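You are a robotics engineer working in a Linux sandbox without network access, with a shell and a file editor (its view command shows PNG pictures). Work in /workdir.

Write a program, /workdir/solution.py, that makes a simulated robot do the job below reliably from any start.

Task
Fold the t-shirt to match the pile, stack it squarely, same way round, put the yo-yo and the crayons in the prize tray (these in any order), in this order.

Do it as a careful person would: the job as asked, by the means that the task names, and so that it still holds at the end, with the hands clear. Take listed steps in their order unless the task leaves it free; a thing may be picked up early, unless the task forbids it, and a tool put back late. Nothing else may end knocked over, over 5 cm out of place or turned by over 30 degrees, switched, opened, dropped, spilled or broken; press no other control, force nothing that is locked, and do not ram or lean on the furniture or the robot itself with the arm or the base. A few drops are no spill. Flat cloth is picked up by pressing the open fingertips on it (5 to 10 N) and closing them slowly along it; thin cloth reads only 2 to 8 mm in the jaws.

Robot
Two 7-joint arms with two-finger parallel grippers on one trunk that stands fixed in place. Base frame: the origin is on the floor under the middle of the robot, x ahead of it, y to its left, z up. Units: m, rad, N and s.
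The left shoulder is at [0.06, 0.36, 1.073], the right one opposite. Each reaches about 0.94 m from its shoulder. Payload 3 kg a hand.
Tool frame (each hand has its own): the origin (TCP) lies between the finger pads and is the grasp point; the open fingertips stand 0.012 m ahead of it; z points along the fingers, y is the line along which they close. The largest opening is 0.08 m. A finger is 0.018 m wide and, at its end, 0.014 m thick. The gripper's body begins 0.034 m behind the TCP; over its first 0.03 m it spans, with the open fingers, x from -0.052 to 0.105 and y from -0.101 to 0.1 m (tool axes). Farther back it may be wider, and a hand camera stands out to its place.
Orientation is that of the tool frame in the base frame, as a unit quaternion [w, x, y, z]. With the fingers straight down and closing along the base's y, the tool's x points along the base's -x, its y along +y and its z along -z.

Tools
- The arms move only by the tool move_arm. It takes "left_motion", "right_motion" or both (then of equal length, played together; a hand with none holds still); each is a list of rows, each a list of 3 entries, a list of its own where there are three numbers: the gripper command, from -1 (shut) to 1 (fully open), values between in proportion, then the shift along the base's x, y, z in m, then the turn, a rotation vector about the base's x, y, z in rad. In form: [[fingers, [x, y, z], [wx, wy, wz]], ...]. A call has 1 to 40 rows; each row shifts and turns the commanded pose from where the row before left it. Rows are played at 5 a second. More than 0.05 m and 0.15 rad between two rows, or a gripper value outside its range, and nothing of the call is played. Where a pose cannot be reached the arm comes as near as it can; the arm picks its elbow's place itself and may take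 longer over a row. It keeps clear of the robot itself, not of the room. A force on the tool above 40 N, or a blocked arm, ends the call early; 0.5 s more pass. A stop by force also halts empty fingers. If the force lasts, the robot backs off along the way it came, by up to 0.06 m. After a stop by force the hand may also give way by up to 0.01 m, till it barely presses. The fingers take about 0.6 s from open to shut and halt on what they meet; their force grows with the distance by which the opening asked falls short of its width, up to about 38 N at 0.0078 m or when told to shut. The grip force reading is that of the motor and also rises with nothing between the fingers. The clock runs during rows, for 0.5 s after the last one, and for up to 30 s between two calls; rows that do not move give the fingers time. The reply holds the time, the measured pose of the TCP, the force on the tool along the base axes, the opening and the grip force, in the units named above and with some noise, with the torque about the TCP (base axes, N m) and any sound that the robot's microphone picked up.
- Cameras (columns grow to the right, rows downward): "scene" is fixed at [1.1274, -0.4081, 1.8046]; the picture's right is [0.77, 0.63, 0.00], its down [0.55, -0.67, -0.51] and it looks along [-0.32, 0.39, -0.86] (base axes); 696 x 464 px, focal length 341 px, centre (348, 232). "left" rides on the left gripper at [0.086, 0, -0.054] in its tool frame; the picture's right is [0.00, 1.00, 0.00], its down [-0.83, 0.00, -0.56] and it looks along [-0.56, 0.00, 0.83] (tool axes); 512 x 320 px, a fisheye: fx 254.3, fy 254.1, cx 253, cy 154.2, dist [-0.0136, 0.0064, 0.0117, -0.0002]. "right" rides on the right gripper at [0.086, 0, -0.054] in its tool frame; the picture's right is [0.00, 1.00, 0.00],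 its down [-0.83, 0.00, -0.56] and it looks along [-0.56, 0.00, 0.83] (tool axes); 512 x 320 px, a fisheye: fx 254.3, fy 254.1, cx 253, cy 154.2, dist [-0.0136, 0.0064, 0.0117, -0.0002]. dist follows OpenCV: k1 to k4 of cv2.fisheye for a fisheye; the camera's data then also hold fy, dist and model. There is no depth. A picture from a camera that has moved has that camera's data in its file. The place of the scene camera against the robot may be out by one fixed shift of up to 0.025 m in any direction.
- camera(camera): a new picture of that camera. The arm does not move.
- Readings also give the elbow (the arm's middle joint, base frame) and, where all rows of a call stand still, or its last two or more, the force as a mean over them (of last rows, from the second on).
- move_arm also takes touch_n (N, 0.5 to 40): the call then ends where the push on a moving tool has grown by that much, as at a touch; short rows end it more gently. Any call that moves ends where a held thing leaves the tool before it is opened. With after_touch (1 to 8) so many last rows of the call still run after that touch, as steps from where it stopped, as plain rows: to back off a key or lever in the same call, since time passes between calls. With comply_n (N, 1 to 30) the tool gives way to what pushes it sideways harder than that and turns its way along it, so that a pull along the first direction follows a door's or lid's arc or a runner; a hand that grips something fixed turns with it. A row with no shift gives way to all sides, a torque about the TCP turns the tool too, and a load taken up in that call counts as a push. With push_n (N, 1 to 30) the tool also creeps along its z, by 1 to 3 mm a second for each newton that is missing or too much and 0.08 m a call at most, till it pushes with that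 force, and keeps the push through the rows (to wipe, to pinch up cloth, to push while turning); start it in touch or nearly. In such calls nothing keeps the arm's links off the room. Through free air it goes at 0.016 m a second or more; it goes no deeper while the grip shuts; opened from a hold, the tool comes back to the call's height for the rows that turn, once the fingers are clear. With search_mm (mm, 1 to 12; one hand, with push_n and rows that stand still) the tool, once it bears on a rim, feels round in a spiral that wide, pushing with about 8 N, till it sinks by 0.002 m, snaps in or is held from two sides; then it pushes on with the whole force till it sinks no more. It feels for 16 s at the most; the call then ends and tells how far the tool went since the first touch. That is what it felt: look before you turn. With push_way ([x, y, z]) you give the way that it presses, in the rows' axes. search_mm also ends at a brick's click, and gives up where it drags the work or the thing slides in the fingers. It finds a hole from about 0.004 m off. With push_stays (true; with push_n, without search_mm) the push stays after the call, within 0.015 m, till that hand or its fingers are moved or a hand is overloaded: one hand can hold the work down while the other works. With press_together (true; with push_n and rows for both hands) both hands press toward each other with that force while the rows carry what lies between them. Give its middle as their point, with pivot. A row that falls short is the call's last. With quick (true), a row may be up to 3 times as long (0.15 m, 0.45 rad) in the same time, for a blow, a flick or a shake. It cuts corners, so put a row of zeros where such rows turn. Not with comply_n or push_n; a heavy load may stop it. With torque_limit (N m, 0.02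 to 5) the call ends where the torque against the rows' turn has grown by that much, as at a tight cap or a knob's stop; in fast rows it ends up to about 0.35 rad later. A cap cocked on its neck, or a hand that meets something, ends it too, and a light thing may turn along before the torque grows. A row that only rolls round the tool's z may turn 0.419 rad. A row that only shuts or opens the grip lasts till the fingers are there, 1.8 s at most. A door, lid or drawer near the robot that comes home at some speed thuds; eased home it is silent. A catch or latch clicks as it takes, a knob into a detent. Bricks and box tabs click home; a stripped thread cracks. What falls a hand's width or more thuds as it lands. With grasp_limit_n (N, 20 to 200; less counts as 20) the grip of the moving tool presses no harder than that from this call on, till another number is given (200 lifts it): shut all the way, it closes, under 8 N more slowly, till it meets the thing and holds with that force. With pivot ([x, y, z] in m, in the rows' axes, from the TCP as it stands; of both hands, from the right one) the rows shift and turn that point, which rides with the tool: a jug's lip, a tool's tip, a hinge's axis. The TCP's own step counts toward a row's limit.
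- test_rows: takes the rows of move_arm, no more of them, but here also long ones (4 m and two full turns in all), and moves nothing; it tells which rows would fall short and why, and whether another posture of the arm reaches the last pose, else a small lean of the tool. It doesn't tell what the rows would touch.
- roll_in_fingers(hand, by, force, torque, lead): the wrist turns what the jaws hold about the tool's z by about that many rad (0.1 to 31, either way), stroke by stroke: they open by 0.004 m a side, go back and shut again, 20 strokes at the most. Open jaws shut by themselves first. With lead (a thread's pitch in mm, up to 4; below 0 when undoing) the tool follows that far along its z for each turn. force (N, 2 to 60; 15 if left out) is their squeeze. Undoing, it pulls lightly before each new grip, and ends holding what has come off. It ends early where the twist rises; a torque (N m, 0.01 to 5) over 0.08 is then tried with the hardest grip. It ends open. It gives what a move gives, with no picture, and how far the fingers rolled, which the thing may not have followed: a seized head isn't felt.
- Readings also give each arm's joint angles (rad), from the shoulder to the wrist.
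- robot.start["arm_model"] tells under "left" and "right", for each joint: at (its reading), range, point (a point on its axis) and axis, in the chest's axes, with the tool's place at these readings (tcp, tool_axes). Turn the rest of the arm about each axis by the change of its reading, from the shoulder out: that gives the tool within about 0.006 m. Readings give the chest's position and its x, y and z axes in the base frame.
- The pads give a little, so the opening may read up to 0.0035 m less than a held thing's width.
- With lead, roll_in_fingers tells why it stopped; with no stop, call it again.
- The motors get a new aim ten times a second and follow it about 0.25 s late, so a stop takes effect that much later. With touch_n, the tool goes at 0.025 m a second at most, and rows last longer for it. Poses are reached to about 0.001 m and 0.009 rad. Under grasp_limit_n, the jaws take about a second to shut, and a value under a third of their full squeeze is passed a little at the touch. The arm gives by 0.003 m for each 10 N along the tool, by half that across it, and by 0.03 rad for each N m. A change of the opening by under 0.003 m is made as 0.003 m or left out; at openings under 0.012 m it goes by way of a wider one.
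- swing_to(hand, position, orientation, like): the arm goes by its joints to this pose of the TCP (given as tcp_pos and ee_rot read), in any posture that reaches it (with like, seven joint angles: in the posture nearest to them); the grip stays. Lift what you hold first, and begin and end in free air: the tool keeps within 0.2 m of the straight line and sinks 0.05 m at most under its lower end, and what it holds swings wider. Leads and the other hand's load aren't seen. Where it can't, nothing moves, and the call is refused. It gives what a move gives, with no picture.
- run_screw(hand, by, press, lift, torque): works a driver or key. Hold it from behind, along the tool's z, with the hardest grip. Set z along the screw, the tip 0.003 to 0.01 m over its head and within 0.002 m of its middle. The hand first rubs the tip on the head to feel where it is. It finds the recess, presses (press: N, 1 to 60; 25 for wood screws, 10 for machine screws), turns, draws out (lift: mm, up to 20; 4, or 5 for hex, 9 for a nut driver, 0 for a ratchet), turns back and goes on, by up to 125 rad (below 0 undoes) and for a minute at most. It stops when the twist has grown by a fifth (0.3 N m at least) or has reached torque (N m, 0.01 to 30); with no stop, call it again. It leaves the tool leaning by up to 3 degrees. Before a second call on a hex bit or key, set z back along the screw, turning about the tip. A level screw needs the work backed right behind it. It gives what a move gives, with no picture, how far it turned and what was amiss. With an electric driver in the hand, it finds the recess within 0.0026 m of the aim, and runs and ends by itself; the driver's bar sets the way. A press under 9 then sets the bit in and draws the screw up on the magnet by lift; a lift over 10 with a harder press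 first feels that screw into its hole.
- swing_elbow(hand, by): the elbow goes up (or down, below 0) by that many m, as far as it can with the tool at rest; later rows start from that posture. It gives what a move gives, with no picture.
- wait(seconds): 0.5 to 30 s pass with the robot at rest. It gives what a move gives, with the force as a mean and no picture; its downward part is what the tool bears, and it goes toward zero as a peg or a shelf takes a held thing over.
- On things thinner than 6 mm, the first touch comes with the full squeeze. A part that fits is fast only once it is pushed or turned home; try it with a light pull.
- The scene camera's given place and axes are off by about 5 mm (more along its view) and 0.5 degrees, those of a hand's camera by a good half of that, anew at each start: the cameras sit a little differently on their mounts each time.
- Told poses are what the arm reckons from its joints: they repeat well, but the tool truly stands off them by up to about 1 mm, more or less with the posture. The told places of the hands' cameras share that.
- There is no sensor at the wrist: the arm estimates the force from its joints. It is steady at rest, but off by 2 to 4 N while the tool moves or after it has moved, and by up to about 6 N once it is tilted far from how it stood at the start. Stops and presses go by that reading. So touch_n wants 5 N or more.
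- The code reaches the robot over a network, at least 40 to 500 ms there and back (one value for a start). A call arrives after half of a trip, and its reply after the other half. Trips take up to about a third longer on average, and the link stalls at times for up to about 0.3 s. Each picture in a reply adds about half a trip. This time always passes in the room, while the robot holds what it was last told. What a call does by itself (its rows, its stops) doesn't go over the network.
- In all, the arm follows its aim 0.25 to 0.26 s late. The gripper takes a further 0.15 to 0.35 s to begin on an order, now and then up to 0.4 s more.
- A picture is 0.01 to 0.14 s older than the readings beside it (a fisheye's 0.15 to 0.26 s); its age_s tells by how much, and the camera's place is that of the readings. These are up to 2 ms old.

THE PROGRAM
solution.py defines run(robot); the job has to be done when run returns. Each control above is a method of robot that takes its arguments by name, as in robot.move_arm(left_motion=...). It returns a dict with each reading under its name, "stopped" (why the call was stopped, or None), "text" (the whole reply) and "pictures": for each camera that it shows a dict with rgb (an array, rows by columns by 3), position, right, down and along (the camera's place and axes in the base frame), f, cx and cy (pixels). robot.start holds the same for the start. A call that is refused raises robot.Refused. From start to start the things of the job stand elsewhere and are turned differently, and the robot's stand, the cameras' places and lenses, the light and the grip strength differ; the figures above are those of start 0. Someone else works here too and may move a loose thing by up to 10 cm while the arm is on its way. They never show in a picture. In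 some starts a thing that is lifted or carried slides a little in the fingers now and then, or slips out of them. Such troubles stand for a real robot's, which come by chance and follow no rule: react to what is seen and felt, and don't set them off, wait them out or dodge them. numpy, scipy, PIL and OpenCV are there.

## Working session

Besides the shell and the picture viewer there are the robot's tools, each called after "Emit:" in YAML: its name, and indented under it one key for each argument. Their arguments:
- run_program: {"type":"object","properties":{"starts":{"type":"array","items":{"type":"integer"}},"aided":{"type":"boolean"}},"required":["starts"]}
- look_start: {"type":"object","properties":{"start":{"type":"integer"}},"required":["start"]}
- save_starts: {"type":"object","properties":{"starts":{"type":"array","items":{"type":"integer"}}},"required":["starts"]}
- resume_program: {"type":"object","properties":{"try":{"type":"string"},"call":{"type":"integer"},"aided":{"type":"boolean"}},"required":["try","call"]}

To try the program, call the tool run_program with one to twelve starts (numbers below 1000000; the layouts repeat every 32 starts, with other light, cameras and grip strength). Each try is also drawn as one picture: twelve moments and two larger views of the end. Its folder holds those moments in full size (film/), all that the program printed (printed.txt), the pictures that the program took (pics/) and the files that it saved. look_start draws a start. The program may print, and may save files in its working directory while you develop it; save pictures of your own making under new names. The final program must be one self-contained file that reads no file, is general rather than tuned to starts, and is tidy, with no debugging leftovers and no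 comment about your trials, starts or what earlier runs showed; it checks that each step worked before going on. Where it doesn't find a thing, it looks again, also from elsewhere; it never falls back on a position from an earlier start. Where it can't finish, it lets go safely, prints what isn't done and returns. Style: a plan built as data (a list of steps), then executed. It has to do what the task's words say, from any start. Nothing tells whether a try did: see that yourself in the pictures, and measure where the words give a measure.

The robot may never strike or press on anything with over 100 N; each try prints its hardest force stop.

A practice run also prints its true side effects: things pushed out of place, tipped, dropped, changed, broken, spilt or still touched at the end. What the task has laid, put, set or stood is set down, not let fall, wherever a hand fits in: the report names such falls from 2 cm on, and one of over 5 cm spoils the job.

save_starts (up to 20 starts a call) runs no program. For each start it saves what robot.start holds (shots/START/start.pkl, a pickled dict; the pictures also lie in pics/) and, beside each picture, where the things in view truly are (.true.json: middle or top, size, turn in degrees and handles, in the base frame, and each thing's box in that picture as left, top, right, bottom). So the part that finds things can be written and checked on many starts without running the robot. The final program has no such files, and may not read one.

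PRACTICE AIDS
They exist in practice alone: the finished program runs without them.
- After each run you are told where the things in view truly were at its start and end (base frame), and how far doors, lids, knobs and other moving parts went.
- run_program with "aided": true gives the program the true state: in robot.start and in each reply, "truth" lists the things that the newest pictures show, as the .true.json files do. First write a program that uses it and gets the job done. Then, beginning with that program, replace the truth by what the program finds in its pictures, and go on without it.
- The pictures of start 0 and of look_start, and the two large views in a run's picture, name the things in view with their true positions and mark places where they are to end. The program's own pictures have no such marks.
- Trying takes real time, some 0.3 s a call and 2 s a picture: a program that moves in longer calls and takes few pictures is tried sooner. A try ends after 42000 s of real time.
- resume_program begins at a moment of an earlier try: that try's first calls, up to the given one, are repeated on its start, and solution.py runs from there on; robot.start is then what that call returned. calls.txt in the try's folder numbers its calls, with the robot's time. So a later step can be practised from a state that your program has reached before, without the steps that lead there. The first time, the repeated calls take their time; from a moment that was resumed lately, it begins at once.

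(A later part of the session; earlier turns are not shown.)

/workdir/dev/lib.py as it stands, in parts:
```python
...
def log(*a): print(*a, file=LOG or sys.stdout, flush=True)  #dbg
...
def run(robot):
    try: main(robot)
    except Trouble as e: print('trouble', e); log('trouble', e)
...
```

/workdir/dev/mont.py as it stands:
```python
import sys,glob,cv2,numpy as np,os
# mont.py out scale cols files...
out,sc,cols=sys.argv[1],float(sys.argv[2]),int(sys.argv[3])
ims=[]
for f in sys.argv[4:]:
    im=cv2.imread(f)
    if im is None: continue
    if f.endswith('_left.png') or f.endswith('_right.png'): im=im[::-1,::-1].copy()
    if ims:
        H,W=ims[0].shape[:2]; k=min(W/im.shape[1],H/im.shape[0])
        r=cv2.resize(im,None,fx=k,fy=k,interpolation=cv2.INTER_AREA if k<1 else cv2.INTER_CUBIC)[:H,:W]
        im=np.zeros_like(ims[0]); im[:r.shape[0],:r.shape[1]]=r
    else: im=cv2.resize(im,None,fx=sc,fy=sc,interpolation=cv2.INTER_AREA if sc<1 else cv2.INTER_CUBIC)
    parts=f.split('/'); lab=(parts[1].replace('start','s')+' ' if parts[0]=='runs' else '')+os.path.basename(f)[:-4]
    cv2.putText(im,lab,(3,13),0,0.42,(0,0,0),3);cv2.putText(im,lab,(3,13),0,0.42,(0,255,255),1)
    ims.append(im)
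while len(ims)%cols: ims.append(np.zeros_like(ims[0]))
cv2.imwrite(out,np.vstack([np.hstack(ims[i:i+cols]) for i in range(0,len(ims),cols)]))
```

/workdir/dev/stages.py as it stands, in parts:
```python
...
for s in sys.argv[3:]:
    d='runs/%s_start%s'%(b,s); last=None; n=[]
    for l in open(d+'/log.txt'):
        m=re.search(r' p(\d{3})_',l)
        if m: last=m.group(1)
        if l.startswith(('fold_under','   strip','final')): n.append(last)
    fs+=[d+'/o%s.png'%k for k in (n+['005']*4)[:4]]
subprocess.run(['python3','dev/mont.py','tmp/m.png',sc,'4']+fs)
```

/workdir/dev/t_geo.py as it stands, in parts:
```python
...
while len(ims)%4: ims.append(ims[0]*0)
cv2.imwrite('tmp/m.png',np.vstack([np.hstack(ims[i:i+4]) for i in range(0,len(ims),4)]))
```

Emit:
run_program:
  starts: [24,32,9,19,25,56,22,50,30,17,20,49]
  aided: true

```text
start 24: the program ran to its end; ended at 478 s after 181 calls; force stops 0; side effects: none; picture: runs/023_start24/film.png
truly, at the start (base frame, m): orange t-shirt middle [0.435, 0.237, 0.763], its own corners (two of the hem, then the upper outer ends) [[0.461, 0.183, 0.742], [0.413, 0.207, 0.738], [0.468, 0.248, 0.738], [0.289, 0.229, 0.744]], the middle of its top edge [0.395, 0.276, 0.738], 20% lying open; yo-yo middle [0.634, 0.146, 0.753], turned -92.0 degrees; tray top [0.759, -0.458, 0.741], turned -100.0 degrees; crayons middle [0.572, 0.358, 0.747], turned -52.0 degrees; pizza box leaflet middle [0.83, 0.209, 0.869], turned -87.0 degrees; folded orange t-shirt middle [0.478, -0.444, 0.768], turned -90.0 degrees; prize tray middle [0.759, -0.458, 0.752], turned -100.0 degrees; folded orange t-shirt middle [0.476, -0.455, 0.747], turned -93.0 degrees
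truly, at the end (base frame, m): orange t-shirt middle [0.463, -0.439, 0.788], its own corners (two of the hem, then the upper outer ends) [[0.573, -0.34, 0.745], [0.526, -0.517, 0.784], [0.513, -0.525, 0.789], [0.552, -0.397, 0.783]], the middle of its top edge [0.571, -0.436, 0.784], 31% lying open; yo-yo middle [0.761, -0.433, 0.757], turned -69.0 degrees; tray top [0.759, -0.458, 0.741], turned -100.0 degrees; crayons middle [0.75, -0.491, 0.751], turned -15.0 degrees

start 32: the program ran to its end; ended at 131 s after 51 calls; force stops 0; side effects: fd tee is still touched; picture: runs/023_start32/film.png
truly, at the start (base frame, m): orange t-shirt middle [0.416, 0.249, 0.764], its own corners (two of the hem, then the upper outer ends) [[0.433, 0.191, 0.743], [0.389, 0.223, 0.739], [0.45, 0.255, 0.739], [0.271, 0.264, 0.745]], the middle of its top edge [0.383, 0.293, 0.739], 21% lying open; yo-yo middle [0.646, 0.221, 0.754], turned -23.0 degrees; tray top [0.664, -0.328, 0.742], turned -122.0 degrees; crayons middle [0.645, 0.378, 0.748], turned 99.0 degrees
truly, at the end (base frame, m): orange t-shirt middle [0.483, -0.09, 0.758], its own corners (two of the hem, then the upper outer ends) [[0.427, -0.024, 0.755], [0.385, 0.173, 0.74], [0.431, 0.001, 0.739], [0.595, -0.272, 0.83]], the middle of its top edge [0.554, -0.113, 0.748], 39% lying open; yo-yo middle [0.539, 0.4, 0.754], turned -21.0 degrees; tray top [0.664, -0.328, 0.742], turned -122.0 degrees; crayons middle [0.645, 0.378, 0.748], turned 99.0 degrees; prize tray middle [0.664, -0.328, 0.753], turned -122.0 degrees; folded orange t-shirt middle [0.4, -0.391, 0.769], turned -98.0 degrees; folded orange t-shirt middle [0.397, -0.406, 0.748], turned -100.0 degrees; pizza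 box leaflet middle [0.805, 0.252, 0.87], turned -89.0 degrees
trouble the cloth is out of reach

start 9: the program ran to its end; ended at 270 s after 107 calls; force stops 0; side effects: none; picture: runs/023_start9/film.png
truly, at the start (base frame, m): orange t-shirt middle [0.452, 0.266, 0.773], its own corners (two of the hem, then the upper outer ends) [[0.458, 0.207, 0.752], [0.421, 0.245, 0.748], [0.487, 0.266, 0.748], [0.312, 0.307, 0.754]], the middle of its top edge [0.427, 0.315, 0.748], 20% lying open; yo-yo middle [0.601, 0.178, 0.763], turned 102.0 degrees; tray top [0.707, -0.4, 0.751], turned -67.0 degrees; crayons middle [0.683, 0.329, 0.757], turned 21.0 degrees; pizza box leaflet middle [0.847, 0.248, 0.879], turned -93.0 degrees
truly, at the end (base frame, m): orange t-shirt middle [0.496, 0.04, 0.756], its own corners (two of the hem, then the upper outer ends) [[0.585, 0.288, 0.749], [0.49, 0.279, 0.748], [0.455, -0.054, 0.748], [0.46, -0.072, 0.76]], the middle of its top edge [0.472, -0.171, 0.748], 52% lying open; yo-yo middle [0.542, 0.459, 0.763], turned 107.0 degrees; tray top [0.707, -0.4, 0.751], turned -67.0 degrees; crayons middle [0.661, 0.44, 0.757], turned 22.0 degrees; pizza box leaflet middle [0.847, 0.248, 0.879], turned -93.0 degrees
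trouble the pile is out of reach

start 19: the program ran to its end; ended at 424 s after 165 calls; force stops 0; side effects: none; picture: runs/023_start19/film.png
truly, at the start (base frame, m): orange t-shirt middle [0.467, 0.15, 0.769], its own corners (two of the hem, then the upper outer ends) [[0.486, 0.094, 0.748], [0.441, 0.123, 0.744], [0.501, 0.158, 0.743], [0.321, 0.16, 0.749]], the middle of its top edge [0.431, 0.193, 0.744], 20% lying open; yo-yo middle [0.658, 0.101, 0.758], turned -107.0 degrees; tray top [0.76, -0.482, 0.746], turned -118.0 degrees; crayons middle [0.692, 0.218, 0.752], turned -69.0 degrees; pizza box leaflet middle [0.854, 0.172, 0.875], turned -88.0 degrees
truly, at the end (base frame, m): orange t-shirt middle [0.47, -0.507, 0.795], its own corners (two of the hem, then the upper outer ends) [[0.551, -0.392, 0.79], [0.605, -0.576, 0.792], [0.553, -0.514, 0.79], [0.525, -0.476, 0.789]], the middle of its top edge [0.579, -0.471, 0.788], 31% lying open; yo-yo middle [0.78, -0.451, 0.762], turned -113.0 degrees; tray top [0.76, -0.482, 0.746], turned -118.0 degrees; crayons middle [0.745, -0.511, 0.756], turned -25.0 degrees

start 25: the program ran to its end; ended at 454 s after 165 calls; force stops 0; side effects: none; picture: runs/023_start25/film.png
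truly, at the start (base frame, m): orange t-shirt middle [0.476, 0.149, 0.774], its own corners (two of the hem, then the upper outer ends) [[0.5, 0.095, 0.753], [0.453, 0.12, 0.75], [0.509, 0.16, 0.749], [0.33, 0.144, 0.755]], the middle of its top edge [0.436, 0.188, 0.75], 20% lying open; yo-yo middle [0.717, 0.103, 0.764], turned -106.0 degrees; tray top [0.806, -0.494, 0.752], turned -89.0 degrees; crayons middle [0.694, 0.315, 0.758], turned -134.0 degrees; folded orange t-shirt middle [0.518, -0.459, 0.779], turned -96.0 degrees; folded orange t-shirt middle [0.515, -0.474, 0.758], turned -99.0 degrees
truly, at the end (base frame, m): orange t-shirt middle [0.49, -0.454, 0.802], its own corners (two of the hem, then the upper outer ends) [[0.604, -0.392, 0.798], [0.582, -0.517, 0.791], [0.528, -0.485, 0.803], [0.536, -0.447, 0.808]], the middle of its top edge [0.615, -0.477, 0.791], 30% lying open; yo-yo middle [0.811, -0.466, 0.768], turned 163.0 degrees; tray top [0.806, -0.494, 0.752], turned -89.0 degrees; crayons middle [0.806, -0.532, 0.762], turned 180.0 degrees

start 56: the program ran to its end; ended at 415 s after 174 calls; force stops 0; side effects: none; picture: runs/023_start56/film.png
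truly, at the start (base frame, m): orange t-shirt middle [0.435, 0.237, 0.77], its own corners (two of the hem, then the upper outer ends) [[0.461, 0.183, 0.749], [0.413, 0.207, 0.745], [0.468, 0.248, 0.745], [0.289, 0.229, 0.751]], the middle of its top edge [0.395, 0.276, 0.745], 20% lying open; yo-yo middle [0.634, 0.146, 0.76], turned -92.0 degrees; tray top [0.759, -0.458, 0.748], turned -100.0 degrees; crayons middle [0.572, 0.358, 0.754], turned -52.0 degrees; pizza box leaflet middle [0.83, 0.209, 0.876], turned -87.0 degrees; folded orange t-shirt middle [0.478, -0.444, 0.775], turned -90.0 degrees; prize tray middle [0.759, -0.458, 0.759], turned -100.0 degrees; folded orange t-shirt middle [0.476, -0.455, 0.754], turned -93.0 degrees
truly, at the end (base frame, m): orange t-shirt middle [0.446, -0.446, 0.799], its own corners (two of the hem, then the upper outer ends) [[0.552, -0.399, 0.8], [0.546, -0.525, 0.799], [0.515, -0.463, 0.803], [0.506, -0.45, 0.804]], the middle of its top edge [0.569, -0.451, 0.787], 30% lying open; yo-yo middle [0.762, -0.428, 0.764], turned -132.0 degrees; tray top [0.759, -0.458, 0.748], turned -100.0 degrees; crayons middle [0.75, -0.491, 0.758], turned -14.0 degrees

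start 22: the program ran to its end; ended at 289 s after 108 calls; force stops 0; side effects: fd pile was pushed out of place; fd tee is still touched; picture: runs/023_start22/film.png
truly, at the start (base frame, m): orange t-shirt middle [0.499, 0.168, 0.776], its own corners (two of the hem, then the upper outer ends) [[0.539, 0.123, 0.755], [0.486, 0.133, 0.751], [0.527, 0.188, 0.751], [0.361, 0.119, 0.757]], the middle of its top edge [0.45, 0.193, 0.751], 20% lying open; yo-yo middle [0.655, 0.089, 0.766], turned -77.0 degrees; tray top [0.711, -0.558, 0.754], turned -82.0 degrees; crayons middle [0.728, 0.307, 0.76], turned 108.0 degrees; folded orange t-shirt middle [0.465, -0.487, 0.781], turned -89.0 degrees; folded orange t-shirt middle [0.463, -0.494, 0.76], turned -92.0 degrees; pizza box leaflet middle [0.895, 0.161, 0.882], turned -91.0 degrees
truly, at the end (base frame, m): orange t-shirt middle [0.535, -0.055, 0.778], its own corners (two of the hem, then the upper outer ends) [[0.576, 0.182, 0.751], [0.472, 0.097, 0.751], [0.515, -0.101, 0.751], [0.5, -0.128, 0.772]], the middle of its top edge [0.548, -0.226, 0.751], 40% lying open; yo-yo middle [0.52, 0.36, 0.766], turned -79.0 degrees; tray top [0.711, -0.558, 0.754], turned -82.0 degrees; crayons middle [0.659, 0.36, 0.76], turned 155.0 degrees; pizza box leaflet middle [0.895, 0.161, 0.882], turned -91.0 degrees; folded orange t-shirt middle [0.446, -0.394, 0.781], turned -80.0 degrees; folded orange t-shirt middle [0.449, -0.395, 0.76], turned -83.0 degrees
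trouble a move ended early (out of reach)

start 50: the program ran to its end; ended at 424 s after 168 calls; force stops 0; side effects: none; picture: runs/023_start50/film.png
truly, at the start (base frame, m): orange t-shirt middle [0.437, 0.207, 0.771], its own corners (two of the hem, then the upper outer ends) [[0.466, 0.155, 0.75], [0.417, 0.176, 0.746], [0.47, 0.221, 0.745], [0.292, 0.19, 0.751]], the middle of its top edge [0.395, 0.243, 0.746], 20% lying open; yo-yo middle [0.66, 0.192, 0.76], turned 141.0 degrees; tray top [0.837, -0.47, 0.748], turned -88.0 degrees; crayons middle [0.57, 0.355, 0.754], turned -98.0 degrees; pizza box leaflet middle [0.827, 0.197, 0.877], turned -84.0 degrees
truly, at the end (base frame, m): orange t-shirt middle [0.481, -0.551, 0.798], its own corners (two of the hem, then the upper outer ends) [[0.591, -0.444, 0.764], [0.567, -0.616, 0.804], [0.539, -0.589, 0.792], [0.548, -0.53, 0.793]], the middle of its top edge [0.606, -0.562, 0.787], 31% lying open; yo-yo middle [0.84, -0.498, 0.764], turned -174.0 degrees; tray top [0.837, -0.47, 0.748], turned -88.0 degrees; crayons middle [0.84, -0.441, 0.758], turned -177.0 degrees

start 30: the program ran to its end; ended at 416 s after 168 calls; force stops 0; side effects: none; picture: runs/023_start30/film.png
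truly, at the start (base frame, m): orange t-shirt middle [0.459, 0.268, 0.759], its own corners (two of the hem, then the upper outer ends) [[0.477, 0.211, 0.738], [0.433, 0.242, 0.734], [0.493, 0.275, 0.734], [0.313, 0.28, 0.74]], the middle of its top edge [0.424, 0.312, 0.734], 21% lying open; yo-yo middle [0.606, 0.137, 0.749], turned 4.0 degrees; tray top [0.678, -0.474, 0.737], turned -112.0 degrees; crayons middle [0.625, 0.374, 0.743], turned -97.0 degrees; pizza box leaflet middle [0.836, 0.195, 0.865], turned -93.0 degrees; folded orange t-shirt middle [0.395, -0.459, 0.764], turned -97.0 degrees; prize tray middle [0.678, -0.474, 0.748], turned -112.0 degrees
truly, at the end (base frame, m): orange t-shirt middle [0.403, -0.469, 0.78], its own corners (two of the hem, then the upper outer ends) [[0.493, -0.36, 0.764], [0.53, -0.497, 0.775], [0.459, -0.55, 0.775], [0.486, -0.34, 0.734]], the middle of its top edge [0.509, -0.5, 0.789], 34% lying open; yo-yo middle [0.663, -0.508, 0.753], turned 2.0 degrees; tray top [0.679, -0.474, 0.737], turned -112.0 degrees; crayons middle [0.687, -0.45, 0.747], turned -26.0 degrees

start 17: the program ran to its end; ended at 217 s after 81 calls; force stops 0; side effects: none; picture: runs/023_start17/film.png
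truly, at the start (base frame, m): orange t-shirt middle [0.52, 0.259, 0.758], its own corners (two of the hem, then the upper outer ends) [[0.534, 0.201, 0.737], [0.492, 0.234, 0.733], [0.554, 0.263, 0.733], [0.375, 0.28, 0.739]], the middle of its top edge [0.488, 0.304, 0.733], 20% lying open; yo-yo middle [0.714, 0.144, 0.748], turned -6.0 degrees; tray top [0.724, -0.433, 0.736], turned -93.0 degrees; crayons middle [0.725, 0.237, 0.742], turned 76.0 degrees
truly, at the end (base frame, m): orange t-shirt middle [0.582, -0.007, 0.737], its own corners (two of the hem, then the upper outer ends) [[0.703, 0.244, 0.733], [0.491, 0.233, 0.738], [0.507, -0.122, 0.733], [0.825, -0.121, 0.74]], the middle of its top edge [0.561, -0.226, 0.733], 74% lying open; yo-yo middle [0.721, -0.601, 0.748], turned -7.0 degrees; tray top [0.724, -0.433, 0.736], turned -93.0 degrees; crayons middle [0.722, 0.381, 0.742], turned 27.0 degrees; pizza box leaflet middle [0.893, 0.178, 0.864], turned -94.0 degrees
trouble a move ended early (out of reach)

start 20: the program ran to its end; ended at 494 s after 188 calls; force stops 0; side effects: none; picture: runs/023_start20/film.png
truly, at the start (base frame, m): orange t-shirt middle [0.414, 0.112, 0.775], its own corners (two of the hem, then the upper outer ends) [[0.428, 0.054, 0.755], [0.386, 0.088, 0.751], [0.449, 0.117, 0.75], [0.27, 0.134, 0.756]], the middle of its top edge [0.383, 0.158, 0.751], 21% lying open; yo-yo middle [0.592, 0.068, 0.765], turned 97.0 degrees; tray top [0.77, -0.476, 0.753], turned -80.0 degrees; crayons middle [0.654, 0.237, 0.759], turned -56.0 degrees; pizza box leaflet middle [0.817, 0.116, 0.882], turned -90.0 degrees
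truly, at the end (base frame, m): orange t-shirt middle [0.41, -0.545, 0.801], its own corners (two of the hem, then the upper outer ends) [[0.528, -0.424, 0.783], [0.519, -0.661, 0.807], [0.437, -0.545, 0.795], [0.446, -0.58, 0.806]], the middle of its top edge [0.527, -0.568, 0.798], 31% lying open; yo-yo middle [0.766, -0.447, 0.769], turned 67.0 degrees; tray top [0.77, -0.476, 0.753], turned -80.0 degrees; crayons middle [0.777, -0.51, 0.763], turned 10.0 degrees

start 49: the program ran to its end; ended at 497 s after 172 calls; force stops 1, the hardest at 44 N; side effects: none; picture: runs/023_start49/film.png
truly, at the start (base frame, m): orange t-shirt middle [0.559, 0.106, 0.764], its own corners (two of the hem, then the upper outer ends) [[0.573, 0.048, 0.743], [0.531, 0.081, 0.739], [0.593, 0.11, 0.738], [0.414, 0.126, 0.744]], the middle of its top edge [0.527, 0.151, 0.739], 20% lying open; yo-yo middle [0.753, -0.009, 0.753], turned -6.0 degrees; tray top [0.763, -0.587, 0.741], turned -93.0 degrees; crayons middle [0.764, 0.084, 0.747], turned 76.0 degrees; pizza box leaflet middle [0.932, 0.024, 0.87], turned -94.0 degrees; folded orange t-shirt middle [0.492, -0.642, 0.768], turned -95.0 degrees; prize tray middle [0.763, -0.587, 0.752], turned -93.0 degrees
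truly, at the end (base frame, m): orange t-shirt middle [0.468, -0.638, 0.79], its own corners (two of the hem, then the upper outer ends) [[0.583, -0.537, 0.809], [0.577, -0.681, 0.784], [0.521, -0.661, 0.783], [0.521, -0.656, 0.8]], the middle of its top edge [0.587, -0.658, 0.78], 31% lying open; yo-yo middle [0.764, -0.622, 0.757], turned 35.0 degrees; tray top [0.763, -0.587, 0.741], turned -93.0 degrees; crayons middle [0.769, -0.556, 0.751], turned -8.0 degrees
```

```bash
cd /workdir; cat > dev/res.py <<'E'
import subprocess,re,sys,glob
# res.py batch scale [starts]: strip and result pictures, with the waist pinch's readings
b,sc=sys.argv[1:3]; fs=[]
for s in sys.argv[3:] or sorted((d.split('start')[1] for d in glob.glob('runs/%s_start*'%b)),key=int):
    d='runs/%s_start%s'%(b,s); last=None; n=[]; out=[]
    for l in open(d+'/log.txt'):
        m=re.search(r' p(\d{3})_',l)
        if m: last=m.group(1)
        if l.startswith(('   strip','final')):
            n.append(last)
            if len(n)<3: out.append(re.sub(r'np.float64|[(),]','',l[l.index('widths') if 'strip' in l else 0:]).strip())
        if len(n)==1 and re.search(' (pinch|lift_and_l) ',l): out.append('/'.join(re.findall(r' w([\d.]+)',l) if 'lift' in l else re.findall(r'([-\d.]+)\] w',l)))
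    print(s,*out)
    if n: fs+=[d+'/o%s.png'%k for k in (n+n)[:2]]
subprocess.run(['python3','dev/mont.py','tmp/m.png',sc,'6']+fs)
E
python3 dev/res.py 023 1.0 24 19 25 56 50 30 20 49 22
```

```text
24 widths [0.203 0.207 0.207 0.204 0.207] print [0.091 0.003] 6.9/10.1 6.1/10.0 3.5/3.2 3.5/3.2 final [0.235 0.211] [-0.124 -0.12 ] [0.114 0.131] widths [0.225 0.237 0.235 0.24  0.247]
19 widths [0.199 0.2 0.201 0.206 0.215] print [ 0.09  -0.003] 8.5/9.0 7.7/9.3 4.1/4.1 4.3/4.1 final [0.233 0.21 ] [-0.122 -0.138] [0.121 0.138] widths [0.215 0.233 0.251 0.264 0.273]
25 widths [0.195 0.197 0.197 0.207 0.218] print [ 0.088 -0.011] 3.1/3.9 4.1/4.1 5.4/5.4 5.8/5.8 final [0.234 0.211] [-0.129 -0.12 ] [0.125 0.117] widths [0.212 0.22  0.233 0.236 0.235]
56 widths [0.195 0.195 0.198 0.206 0.221] print [0.087 0.   ] 11.6/11.6 10.6/9.9 5.3/6.5 5.3/6.5 final [0.231 0.209] [-0.132 -0.118] [0.117 0.112] widths [0.207 0.219 0.227 0.23  0.228]
50 widths [0.22 0.212 0.208 0.21 0.225] print [ 0.089 -0.005] 10.9/10.5 9.6/12.0 6.0/5.5 6.0/5.5 final [0.233 0.21 ] [-0.125 -0.113] [0.123 0.131] widths [0.214 0.226 0.231 0.243 0.243]
30 widths [0.192 0.19 0.198 0.202 0.213] print [ 0.088 -0.   ] 9.9/9.1 12.0/8.5 3.7/3.4 3.8/3.4 final [0.233 0.207] [-0.129 -0.144] [0.124 0.139] widths [0.2   0.206 0.229 0.274 0.273]
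20 widths [0.21 0.208 0.201 0.199 0.205] print [ 0.086 -0.002] 8.8/15.6 8.1/12.6 4.9/4.8 4.9/4.8 final [0.226 0.204] [-0.124 -0.13 ] [0.111 0.132] widths [0.211 0.218 0.229 0.243 0.258]
49 widths [0.185 0.187 0.193 0.203 0.216] print [ 0.088 -0.006] 5.1/9.8 7.4/7.5 5.6/5.3 5.6/5.4 final [0.233 0.208] [-0.125 -0.122] [0.119 0.127] widths [0.208 0.218 0.226 0.237 0.246]
22 widths [0.201 0.2 0.201 0.201 0.205] print [ 0.09  -0.004] 2.7/1.3 2.4/6.9 1.7/4.0 2.1/5.9 2.1/5.9 2.1/5.9
```

View /workdir/tmp/m.png

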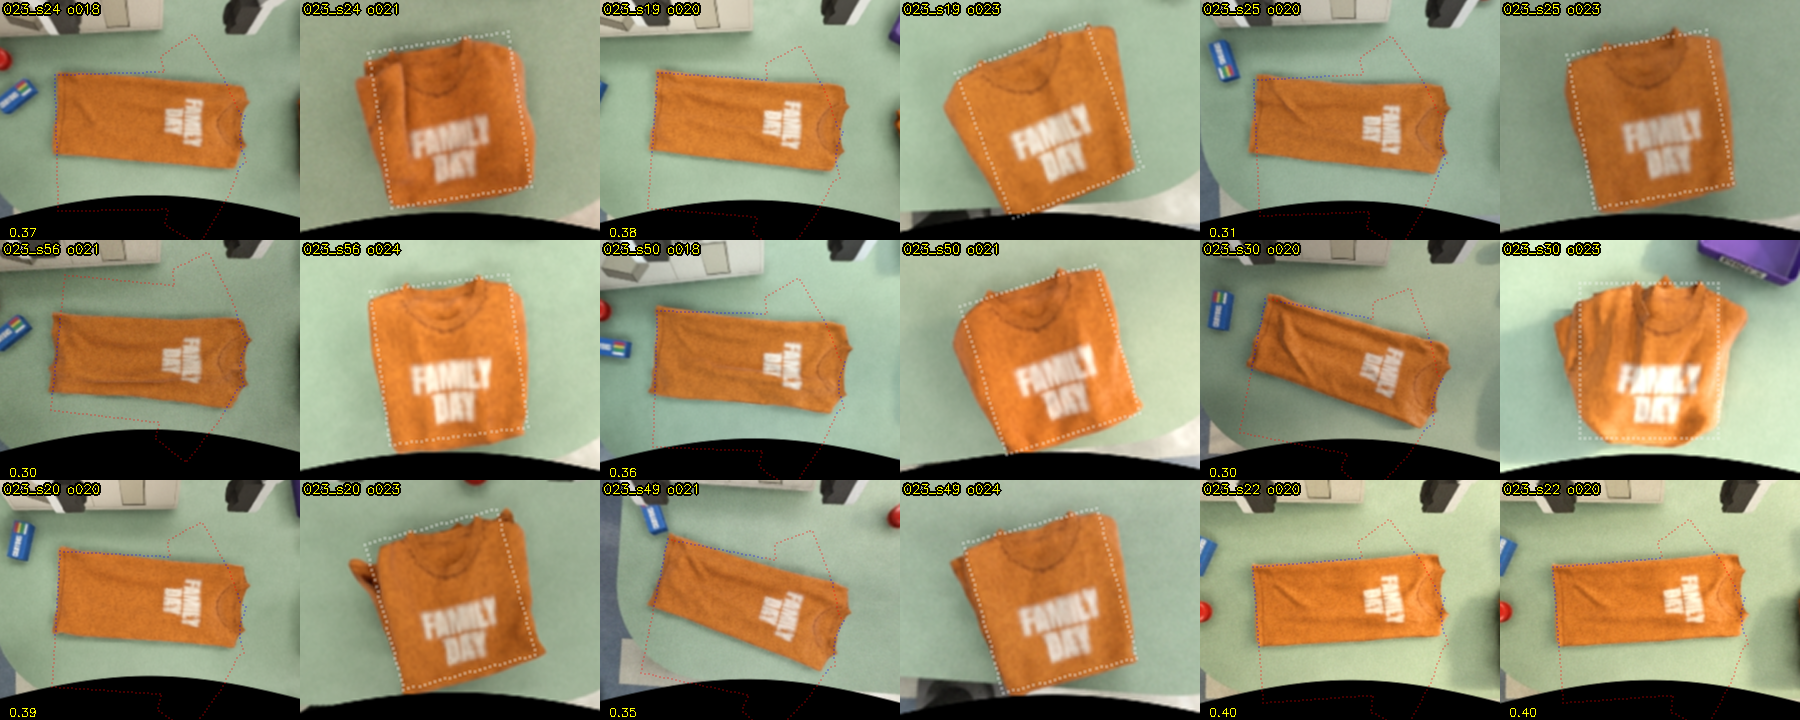

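```bash
cd /workdir; cat > dev/corners.py <<'E'
import re,sys,glob,numpy as np
np.set_printoptions(precision=0,suppress=True,linewidth=200)
def box(l):
    c=re.findall(r'centre=array\(\[ *([-\d.]+) *, *([-\d.]+)',l)[0]; a=float(re.findall(r'angle=(?:np.float64\()?([-\d.e]+)',l)[0]); return np.array(c,float),a
def loc(t,b):
    p=np.array(t['own_corners']+[t['neck']])[:,:2]-b[0]; z=(p@[1,1j])*np.exp(-1j*b[1]); return ' '.join('(%4.0f,%4.0f)'%(1e3*k.real,1e3*k.imag) for k in z)
for d in sorted(glob.glob('runs/%s_start*'%sys.argv[1])):
    out=[]
    for l in open(d+'/log.txt'):
        if re.search(r' p\d{3}_\w+ {',l): t=eval(l[l.index('{'):])
        if l.startswith('   strip'): out.append(loc(t,box(l)))
        if l.startswith('pile'): p=box(l)
        if l.startswith('final') and len(out)<2: out.append(loc(t,p))
    print('%3s'%d.split('start')[1],' | '.join(out))
E
python3 dev/corners.py 023; c() { sed 's/np.float64//g; s/array//g; s/  */ /g' | cut -c1-${1:-420}; }; for s in 32 22 17; do echo == $s; tail -n 7 runs/023_start$s/log.txt | c; done; echo == 49; grep -B2 -A3 "passed its limit" runs/023_start49/log.txt | c
```

```text
 17 
 19 (-237,  42) (-220, -32) ( 112, -18) ( 136, -34) ( 234,   1) | ( 110,  89) ( 110,-102) (  79, -28) (  64,  17) ( 115,   6)
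 20 (-244,  60) (-227, -74) ( 105, -37) ( 134, -49) ( 229,  -2) | (  99, 135) ( 110,-105) (  15,   0) (  27, -33) ( 107, -12)
 22 (-236,  63) (-233, -19) ( 110, -35) ( 137, -48) ( 235,   4)
 24 (-242,  52) (-238, -26) ( 132, -57) ( 142, -36) ( 230,  18) | (  95, 105) (  70, -68) (  58, -77) (  86,  54) ( 109,  17)
 25 (-232,  51) (-231, -28) ( 108, -45) ( 141, -38) ( 237,  -2) | (  94,  82) (  93, -45) (  35, -22) (  35,  16) ( 119,   0)
 30 (-241,  28) (-237, -21) ( 113, -56) ( 148, -48) ( 230,  -2) | (  82, 117) ( 129, -14) (  63, -73) (  80, 124) ( 109, -19)
 32 
 49 (-236,  34) (-223, -18) ( 121, -59) ( 155, -39) ( 236,  -8) | (  92, 112) ( 104, -33) (  45, -20) (  45, -15) ( 110,  -9)
 50 (-239,  68) (-202, -41) (  97, -68) ( 145, -40) ( 238,  -9) | (  96, 122) (  82, -52) (  51, -27) (  57,  33) ( 117,   5)
 56 (-234,  55) (-223, -20) ( 133, -59) ( 143, -18) ( 238,   8) | (  93,  49) (  94, -77) (  60, -17) (  50,  -3) ( 113,  -0)
  9 (-241,  50) (-218, -43) ( 116, -27) ( 133, -19) ( 229,   8)
== 32
 49 p013_left {'centre': [0.483, -0.091, 0.754], 'top_z': 0.801, 'own_corners': [[0.427, -0.024, 0.755], [0.385, 0.173, 0.74], [0.431, 0.001, 0.739], [0.598, -0.28, 0.784]], 'lies_open': 0.4, 'neck': [0.553, -0.114, 0.747]}
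spread 0.48737696617139226 0.010037027565320695 [0.58 0.06] 0.48719214317690596
 path cost []
trouble the cloth is out of reach
 50 let_go t=129.8 r=1024 r [ 0.578 -0.295 0.782 0.338 -0.001 0.004] F[-0.1, -0.6, 0.2] w23.8 q[ 0.7 0.6 -0.5 2.3 0.6 0.5 -0.6] 
 51 let_go t=131.0 r=1048 r [ 0.578 -0.295 0.833 0.338 -0. 0.002] F[0.4, -0.4, -1.7] w23.8 q[ 0.8 0.4 -0.6 2.3 0.5 0.5 -0.5] 
trouble the cloth is out of reach
== 22
103 pinch t=280.6 r=2174 l [ 0.603 -0.005 0.78 -3.068 -0.402 -0.025] F[-0.7, 0.1, 2.7] w64.5 q[ 2.9 -1.7 -1.6 1.3 -1.4 1.7 -2. ] r [ 0.487 -0.015 0.771 0.065 0.402 0.029] F[0.2, 1.4, 1.3] w65.0 q[ 0.1 0.6 0.5 2.2 -1.6 0.4 1.9] ['left hand out of reach, approached as far as the arm can: row 6 (row 6: joint 1, 2 at its end (1 is at the shoulder); short by 0.009 m and 0.017 rad)']
104 pinch t=281.5 r=2191 l [ 0.602 -0.005 0.773 -3.07 -0.396 -0.03 ] F[0.9, 0.9, 2.4] w64.5 q[ 2.9 -1.7 -1.6 1.3 -1.4 1.7 -2. ] r [ 0.487 -0.014 0.769 0.057 0.398 0.019] F[2.5, -0.2, 6.9] w65.0 q[ 0.2 0.6 0.5 2.2 -1.6 0.4 1.9] ['left hand out of reach, approached as far as the arm can: row 1 (row 1: joint 1, 2 at its end (1 is at the shoulder); short by 0.007 m and 0.0 rad)']
105 pinch t=285.6 r=2281 l [ 0.602 -0.006 0.773 -3.078 -0.396 -0.031] F[1.3, 0.0, 1.7] w2.1 q[ 2.9 -1.7 -1.6 1.3 -1.4 1.7 -2. ] r [ 0.486 -0.014 0.768 0.057 0.398 0.025] F[1.5, 1.7, 4.0] w5.9 q[ 0.2 0.6 0.5 2.2 -1.6 0.4 1.9] 
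106 lift_and_l t=287.2 r=2317 l [ 0.603 -0.01 0.805 -3.044 -0.395 -0.038] F[0.1, -0.1, 1.2] w2.1 q[ 2.9 -1.7 -1.6 1.3 -1.4 1.7 -2. ] r [ 0.489 -0.03 0.817 0.114 0.394 0.047] F[-0.2, 2.1, -1.1] w5.9 q[ 0.1 0.5 0.5 2.3 -1.5 0.4 1.8] ['left hand out of reach, approached as far as the arm can: row 4 (row 4: joint 1, 2 at its end (1 is at the shoulder); short by 0.016 m and 0.017 rad)']
107 lift_and_l t=288.1 r=2340 l [ 0.603 -0.016 0.827 -2.999 -0.391 -0.062] F[0.6, 0.6, 0.7] w2.1 q[ 2.9 -1.7 -1.5 1.4 -1.4 1.7 -1.9] r [ 0.491 -0.044 0.843 0.17 0.389 0.063] F[2.1, 3.0, -0.7] w5.9 q[ 0. 0.4 0.5 2.3 -1.4 0.3 1.6] ['left hand out of reach, approached as far as the arm can: row 1 (row 1: joint 1, 2 at its end (1 is at the shoulder); short by 0.012 m and 0.017 rad)']
108 lift_and_l t=289.1 r=2369 l [ 0.603 -0.019 0.836 -2.976 -0.392 -0.073] F[-1.1, 0.1, 2.3] w2.1 q[ 2.9 -1.7 -1.6 1.4 -1.3 1.7 -1.9] r [ 0.493 -0.059 0.87 0.225 0.381 0.09 ] F[2.4, 3.2, -1.7] w5.9 q[-0.1 0.3 0.6 2.4 -1.2 0.3 1.4] ['left hand out of reach, approached as far as the arm can: row 1 (row 1: joint 1 at its end (1 is at the shoulder); short by 0.028 m and 0.052 rad)']
trouble a move ended early (out of reach)
== 17
 75 fold_under t=206.8 r=1660 l [ 0.605 0.227 0.845 -1.562 -0.004 0.007] F[-0.3, -3.3, -0.5] w4.2 q[ 2.4 -0.7 -2.1 2.1 -0.9 0.8 -0.7] r [ 0.599 -0.203 0.847 1.576 -0. 0.003] F[0.8, 0.8, 0.8] w3.2 q[-0.2 0.4 0.5 2.2 -0.4 0.6 -1.1] 
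 77 fold_under t=209.1 r=1714 l [ 0.474 0.22 0.754 -1.562 0.003 0. ] F[0.4, -0.2, 2.3] w4.2 q[ 2.4 -0.7 -2.3 2.4 -1.3 0.5 -0.4] r [ 0.469 -0.196 0.753 1.574 -0.004 -0.001] F[2.7, -1.1, 1.4] w3.2 q[-0. 0.5 0.3 2.5 -0.6 0.2 -0.8] 
 78 let_go t=210.2 r=1738 l [ 0.474 0.22 0.754 -1.559 0.003 0. ] F[0.5, -0.3, 1.8] w24.1 q[ 2.4 -0.7 -2.3 2.4 -1.2 0.5 -0.4] r [ 0.469 -0.196 0.753 1.574 -0.004 -0.001] F[2.5, -1.4, 0.5] w24.1 q[-0. 0.5 0.3 2.5 -0.6 0.2 -0.8] 
 79 let_go t=211.4 r=1759 l [ 0.455 0.22 0.804 -1.559 0.003 0. ] F[0.1, -0.7, 0.9] w24.1 q[ 2.3 -0.5 -2.1 2.6 -1.1 0.5 -0.5] r [ 0.45 -0.196 0.804 1.574 -0.004 -0.001] F[0.7, -1.4, -0.1] w24.1 q[-0.1 0.3 0.5 2.6 -0.4 0.3 -0.9] 
 80 travel t=215.9 r=1763 r [ 0.421 -0.565 1.236 0.066 -0.19 -0.006] F[-0.2, -1.2, 0.9] w24.1 q[-0.8 -0.4 0.3 2. -0. 1.7 -0.6] l [ 0.608 0.022 1.091 -0.085 -0.332 0.002] F[0.1, -0.9, 1.3] w80.1 q[ 2.9 -1.1 -1.7 1.2 -0.8 1.9 0.9] ['left hand out of reach, approached as far as the arm can: row 15 (row 15: joint 1 at its end (1 is at the shoulder); short by 0.005 m and 0.017 rad)']
 81 travel t=216.8 r=1764 r [ 0.42 -0.58 1.25 0. -0.204 0.002] F[0.2, 0.3, 0.4] w24.1 q[-0.9 -0.3 0.3 1.9 -0. 1.7 -0.6] l [ 0.609 0.022 1.092 -0.077 -0.332 -0.003] F[0.0, -0.2, 0.5] w80.1 q[ 2.9 -1.1 -1.6 1.2 -0.8 1.9 0.9] ['left hand out of reach, approached as far as the arm can: row 1 (row 1: joint 1 at its end (1 is at the shoulder); short by 0.017 m and 0.087 rad)']
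trouble a move ended early (out of reach)
== 49
 52 pull_taut t=166.9 r=1052 l [ 0.349 0.173 1.136 -1.66 -0.004 0.002] F[0.7, 0.6, -1.0] w2.0 q[-0.2 -0.9 0.6 2.5 0.4 1.4 -1.5] r [ 0.331 -0.355 1.137 -0.074 0.006 -0.002] F[-0.4, 2.3, -0.8] w3.4 q[-0. -1. 0. 2.7 0. 1.4 0.1] 
 taut [(0.0197), (0.0193)]
 54 lift_and_l t=172.7 r=1152 l [ 0.754 0.157 0.76 -1.66 0.002 0.004] F[1.3, 2.3, -0.3] w2.0 q[-0.1 1.1 0.5 1.4 -0.6 0.9 -1.1] r [ 0.742 -0.364 0.783 -0.074 0.014 -0.001] F[-2.6, 2.4, 9.0] w3.4 q[-0. 0.8 0. 1.7 -0. 0.7 0.1] stopped in row 19 (right hand): the force on the tool passed its limit 
trouble a move ended early (stopped in row 19 (right hand): the force on the tool passed its limit at 44 N (the readings are from after the stop); the commanded pose is now the measured one)
 55 let_go t=175.2 r=1202 l [ 0.754 0.157 0.76 -1.66 0.002 0.004] F[1.3, 2.7, -0.4] w23.0 q[-0.1 1.1 0.5 1.4 -0.6 0.9 -1.1] r [ 0.742 -0.363 0.784 -0.074 0.012 -0. ] F[-0.5, 1.3, 0.9] w23.4 q[-0. 0.8 0. 1.7 -0. 0.7 0.1] 
 56 let_go t=176.8 r=1233 l [ 0.754 0.157 0.81 -1.66 0.002 0.004] F[-0.2, 3.3, -1.3] w23.0 q[-0.1 1. 0.6 1.4 -0.6 0.9 -1.1] r [ 0.74 -0.364 0.832 -0.074 0.012 -0. ] F[-0.3, -0.5, 0.0] w23.4 q[-0. 0.7 0. 1.7 -0. 0.7 0.1] 
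 57 travel t=181.7 r=1241 l [ 0.419 0.579 1.25 -0.002 -0.198 -0.006] F[0.5, 2.7, -2.4] w23.0 q[-0.9 -0.3 0.4 1.9 0. 1.7 -0.6] r [ 0.507 -0.119 1.256 -0.002 -0.374 -0.002] F[0.7, 0.3, 0.5] w80.0 q[0.2 0.1 0.2 1.4 0.1 1.9 0.5] 
```

View /workdir/runs/023_start32/film.png

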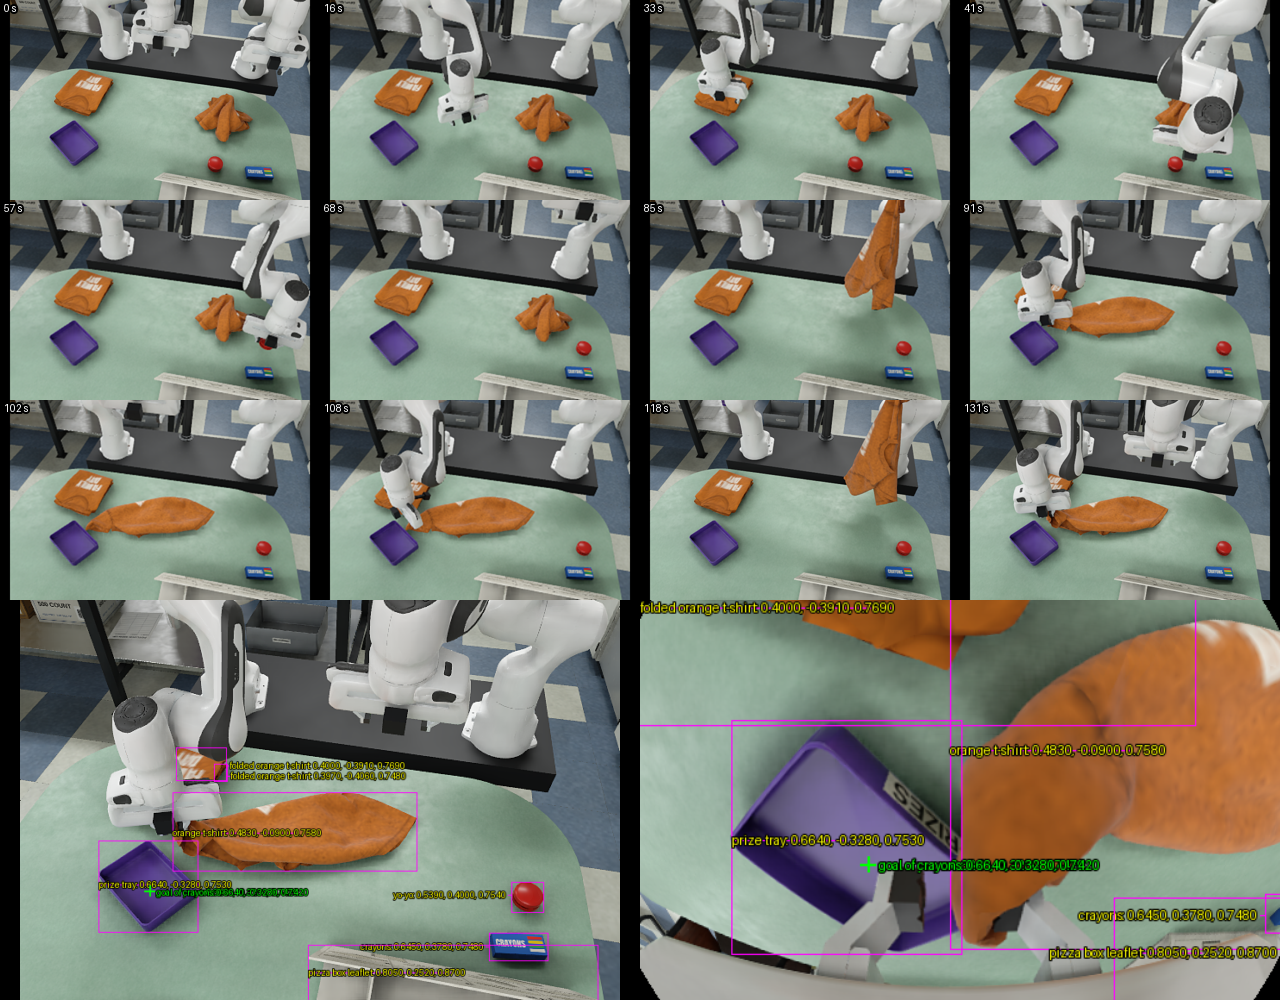

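```bash
cd /workdir; c() { sed 's/np.float64//g; s/array//g; s/  */ /g' | cut -c1-${1:-420}; }; for s in 24 19 25 56 50 30 20 49; do echo "== $s"; grep -E "^(pile|final|berth)" runs/023_start$s/log.txt | sed 's/size=array([^)]*),//; s/widths.*//; s/Box(centre=//' | c 90 | tr '\n' ' '; echo; done; grep -E "^(park|carry|spread|survey)" runs/023_start49/log.txt | c 330; for s in 22 17; do grep -oE "^ *[0-9]+ [a-z_]+ .* l \[[^q]*q\[[^]]*\]" runs/023_start$s/log.txt | sed -E 's/^ *([0-9]+ [a-z]{4}).*q\[ *([-0-9.]+) +([-0-9.]+) +([-0-9.]+).*/\1:\2,\3,\4/' | awk 'NR%2==0' | tr '\n' ' '; echo; done
```

```text
== 24
pile ([ 0.474, -0.447]), angle=(0.0)) berth ([ 0.454, -0.387]), angle=(0.15)) berth ([ 0.454, -0.387]), angle=(0.15)) pile ([ 0.453, -0.383]), angle=(0.15037142949920268)) final [0.235 0.211] [-0.124 -0.12 ] [0.114 0.131]  final [0.233 0.21 ] [-0.139 -0.117] [0.106 0.125]  
== 19
pile ([ 0.481, -0.514]), angle=(0.3409789287222451)) berth ([ 0.421, -0.434]), angle=(0.3409789287222451)) berth ([ 0.421, -0.434]), angle=(0.3409789287222451)) pile ([ 0.431, -0.424]), angle=(0.3743335566368877)) final [0.233 0.21 ] [-0.122 -0.138] [0.121 0.138]  final [0.232 0.21 ] [-0.131 -0.135] [0.114 0.137]  
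== 25
pile ([ 0.517, -0.464]), angle=(-0.1171087805107085)) berth ([ 0.497, -0.364]), angle=(0.1828912194892915)) berth ([ 0.497, -0.364]), angle=(0.1828912194892915)) pile ([ 0.496, -0.361]), angle=(0.17670886096808225)) final [0.234 0.211] [-0.129 -0.12 ] [0.125 0.117]  final [0.233 0.211] [-0.145 -0.119] [0.103 0.121]  
== 56
pile ([ 0.474, -0.449]), angle=(0.0)) berth ([ 0.454, -0.389]), angle=(0.15)) berth ([ 0.454, -0.389]), angle=(0.15)) pile ([ 0.453, -0.384]), angle=(0.1283232270253558)) final [0.231 0.209] [-0.132 -0.118] [0.117 0.112]  final [0.233 0.207] [-0.141 -0.116] [0.104 0.116]  
== 50
pile ([ 0.515, -0.56 ]), angle=(0.0)) berth ([ 0.455, -0.42 ]), angle=(0.3)) berth ([ 0.455, -0.42 ]), angle=(0.3)) pile ([ 0.456, -0.416]), angle=(0.3009202255270047)) final [0.233 0.21 ] [-0.125 -0.113] [0.123 0.131]  final [0.23 0.21] [-0.145 -0.115] [0.102 0.125]  
== 30
pile ([ 0.39 , -0.466]), angle=(-0.12062375367544931)) berth ([ 0.49 , -0.306]), angle=(-0.12062375367544931)) berth ([ 0.49 , -0.306]), angle=(-0.12062375367544931)) pile ([ 0.464, -0.301]), angle=(0.0)) final [0.233 0.207] [-0.129 -0.144] [0.124 0.139]  final [0.233 0.21 ] [-0.114 -0.132] [0.137 0.147]  
== 20
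pile ([ 0.422, -0.543]), angle=(-0.06885642945816173)) berth ([ 0.422, -0.423]), angle=(0.23114357054183826)) berth ([ 0.422, -0.423]), angle=(0.23114357054183826)) pile ([ 0.416, -0.421]), angle=(0.2606024134024567)) final [0.226 0.204] [-0.124 -0.13 ] [0.111 0.132]  final [0.227 0.204] [-0.124 -0.133] [0.113 0.12 ]  
== 49
pile ([ 0.493, -0.643]), angle=(-0.10220666315700555)) berth ([ 0.453, -0.403]), angle=(0.19779333684299444)) berth ([ 0.453, -0.423]), angle=(0.19779333684299444)) pile ([ 0.461, -0.418]), angle=(0.2606024134024567)) final [0.233 0.208] [-0.125 -0.122] [0.119 0.127]  final [0.23 0.209] [-0.139 -0.118] [0.106 0.129]  
survey 0.7400000000000002 {'tray': Box(centre=([ 0.766, -0.588]), size=([0.17 , 0.123]), angle=(1.5273453888716544)), 'shirt': Box(centre=([0.564, 0.087]), size=([0.228, 0.207]), angle=(0.6435010789344459)), 'pile': Box(centre=([ 0.492, -0.648]), size=([0.239, 0.211]), angle=(3.058451294360555)), 'yo-yo': Box(centre=([ 0.755, -0
park crayons Box(centre=([ 0.563, -0.027]), size=([0.473, 0.528]), angle=(4.5275192801259)) ((0.23761349387558775), 'left', ([ 0.765, 0.082, 0.756, -1.802, 0.069, 0.292]), ([ 0.76 , 0.22 , 0.756, -2.815, 0.284, 0.096]))
carry crayons left [ 0.765 0.082 0.756 -1.802 0.069 0.292] [ 0.76 0.22 0.756 -2.815 0.284 0.096]
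park yo-yo Box(centre=([ 0.563, -0.027]), size=([0.473, 0.528]), angle=(4.5275192801259)) ((0.020177913118074847), 'right', ([ 0.756, -0.009, 0.756, 0.524, 0.087, 0.05 ]), ([ 0.74 , -0.44 , 0.756, 1.192, 0.037, 0.093]))
carry yo-yo right [ 0.756 -0.009 0.756 0.524 0.087 0.05 ] [ 0.74 -0.44 0.756 1.192 0.037 0.093]
spread 0.49845846183812353 0.0035811760786071812 [ 0.745 -0.105] -0.034869700258789216
carry crayons left [ 0.764 0.218 0.756 0.322 -0. -0. ] [ 0.48 -0.26 0.756 0.339 -0. -0. ]
carry crayons right [ 0.483 -0.261 0.756 0.339 -0. -0. ] [ 0.77 -0.555 0.76 -0.125 -0. 0. ]
carry yo-yo right [ 0.755 -0.386 0.756 0.785 -0. -0. ] [ 0.765 -0.62 0.76 0.925 -0. -0. ]
4 trav:0.2,0.3,0.1 8 trav:-0.2,-0.3,-0.3 14 trav:-0.2,-0.3,-0.3 18 trav:-0.3,0.7,0.4 21 carr:-0.3,0.8,0.4 23 carr:-0.3,0.7,0.3 25 carr:-0.2,0.5,0.2 28 trav:0.3,0.6,0.1 31 carr:0.3,0.8,0.1 33 carr:-0.1,0.4,0.1 35 carr:-0.1,0.2,0.1 39 trav:-0.3,-0.3,-0.2 48 trav:1.9,0.9,-1.2 50 pinc:1.8,1.,-1. 52 pull:2.6,1.4,-2.4  55 let_go     t=158.2 r=1159 l [0.715 0.265 0.772 1.242 0.123 0.385] F[0.2, -1.4, 1.1] w23.8 q[ 1.1  1.3 -1.   1.7  0.9  0.8  1.1] 57 trav:1.7,0.4,-2.4 61 pinc:0.8,1.,-0.7 63 lift:0.7,0.8,-1. 66 lift:1.4,0.5,-0.8  68 let_go     t=194.4 r=1597 r [ 0.432 -0.21   0.822  1.551 -0.006 -0.003] F[1.5, 1.3, 0.7] w23.3 q[-0.1  0.2  0.5  2.7 -0.3  0.3 -1. ] l [0.393 0.227 0.823 1.187 0.003 0.007] F[0.6, -1.0, -0.5] w23.1 q[ 1.8  0.3 -1.2  2.8  0.8  0.4  1. ] 72 trav:2.2,-0.6,-2. 74 pinc:2.4,-0.7,-2.2 77 fold:2.3,-0.7,-2.2  79 let_go     t=220.1 r=1861 l [ 0.417  0.195  0.823 -1.523  0.    -0.003] F[-0.1, -1.8, 0.4] w23.9 q[ 2.1 -0.5 -1.9  2.7 -1.1  0.6 -0.3] 83 trav:2.4,-0.9,-2.1 85 pinc:2.5,-1.,-2.2 88 fold:2.5,-0.9,-2.2  90 let_go     t=246.4 r=2120 l [ 0.64   0.213  0.823 -1.51  -0.001 -0.001] F[-0.3, 0.3,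 0.2] w23.7 q[ 2.5 -0.9 -2.1  2.  -1.   0.9 -0.7] 95 trav:0.8,-0.6,-0.9 102 trav:2.9,-1.6,-1.7 104 pinc:2.9,-1.7,-1.6 106 lift:2.9,-1.7,-1.6 108 lift:2.9,-1.7,-1.6 
4 trav:0.2,0.3,0.1 8 trav:-0.2,-0.3,-0.3 14 trav:-0.2,-0.3,-0.3 18 trav:0.2,0.8,0.1 21 carr:0.2,0.9,0.1 23 carr:-0.1,0.8,0. 25 carr:-0.2,0.7,0.1 28 trav:-0.2,-0.3,-0.2 39 trav:-0.2,-0.3,-0.2 48 trav:2.,0.8,-1.1 50 pinc:1.8,0.9,-0.9 52 pull:2.6,1.4,-2.4  55 let_go     t=157.8 r=1139 l [0.724 0.261 0.755 1.056 0.196 0.347] F[-0.9, -0.6, 1.8] w23.8 q[ 1.1  1.3 -1.   1.7  0.9  0.7  0.9] 57 trav:1.1,0.6,-1. 61 pinc:0.8,1.1,-0.8 63 lift:0.7,0.9,-1.1 66 lift:1.5,0.7,-0.9  68 let_go     t=189.8 r=1506 r [ 0.43  -0.184  0.804  1.531  0.004  0.001] F[0.7, -0.8, 0.3] w24.1 q[-0.1  0.2  0.4  2.7 -0.4  0.3 -0.8] l [ 0.408  0.245  0.804  1.168  0.003 -0.001] F[-0.8, -0.3, -0.8] w24.1 q[ 1.7  0.5 -1.2  2.7  1.2  0.5  0.6] 72 trav:2.5,-0.4,-2.3 74 pinc:2.5,-0.7,-2.4 77 fold:2.4,-0.7,-2.3  79 let_go     t=211.4 r=1759 l [ 0.455  0.22   0.804 -1.559  0.003  0.   ] F[0.1, -0.7, 0.9] w24.1 q[ 2.3 -0.5 -2.1  2.6 -1.1  0.5 -0.5] 81 trav:2.9,-1.1,-1.6 
```

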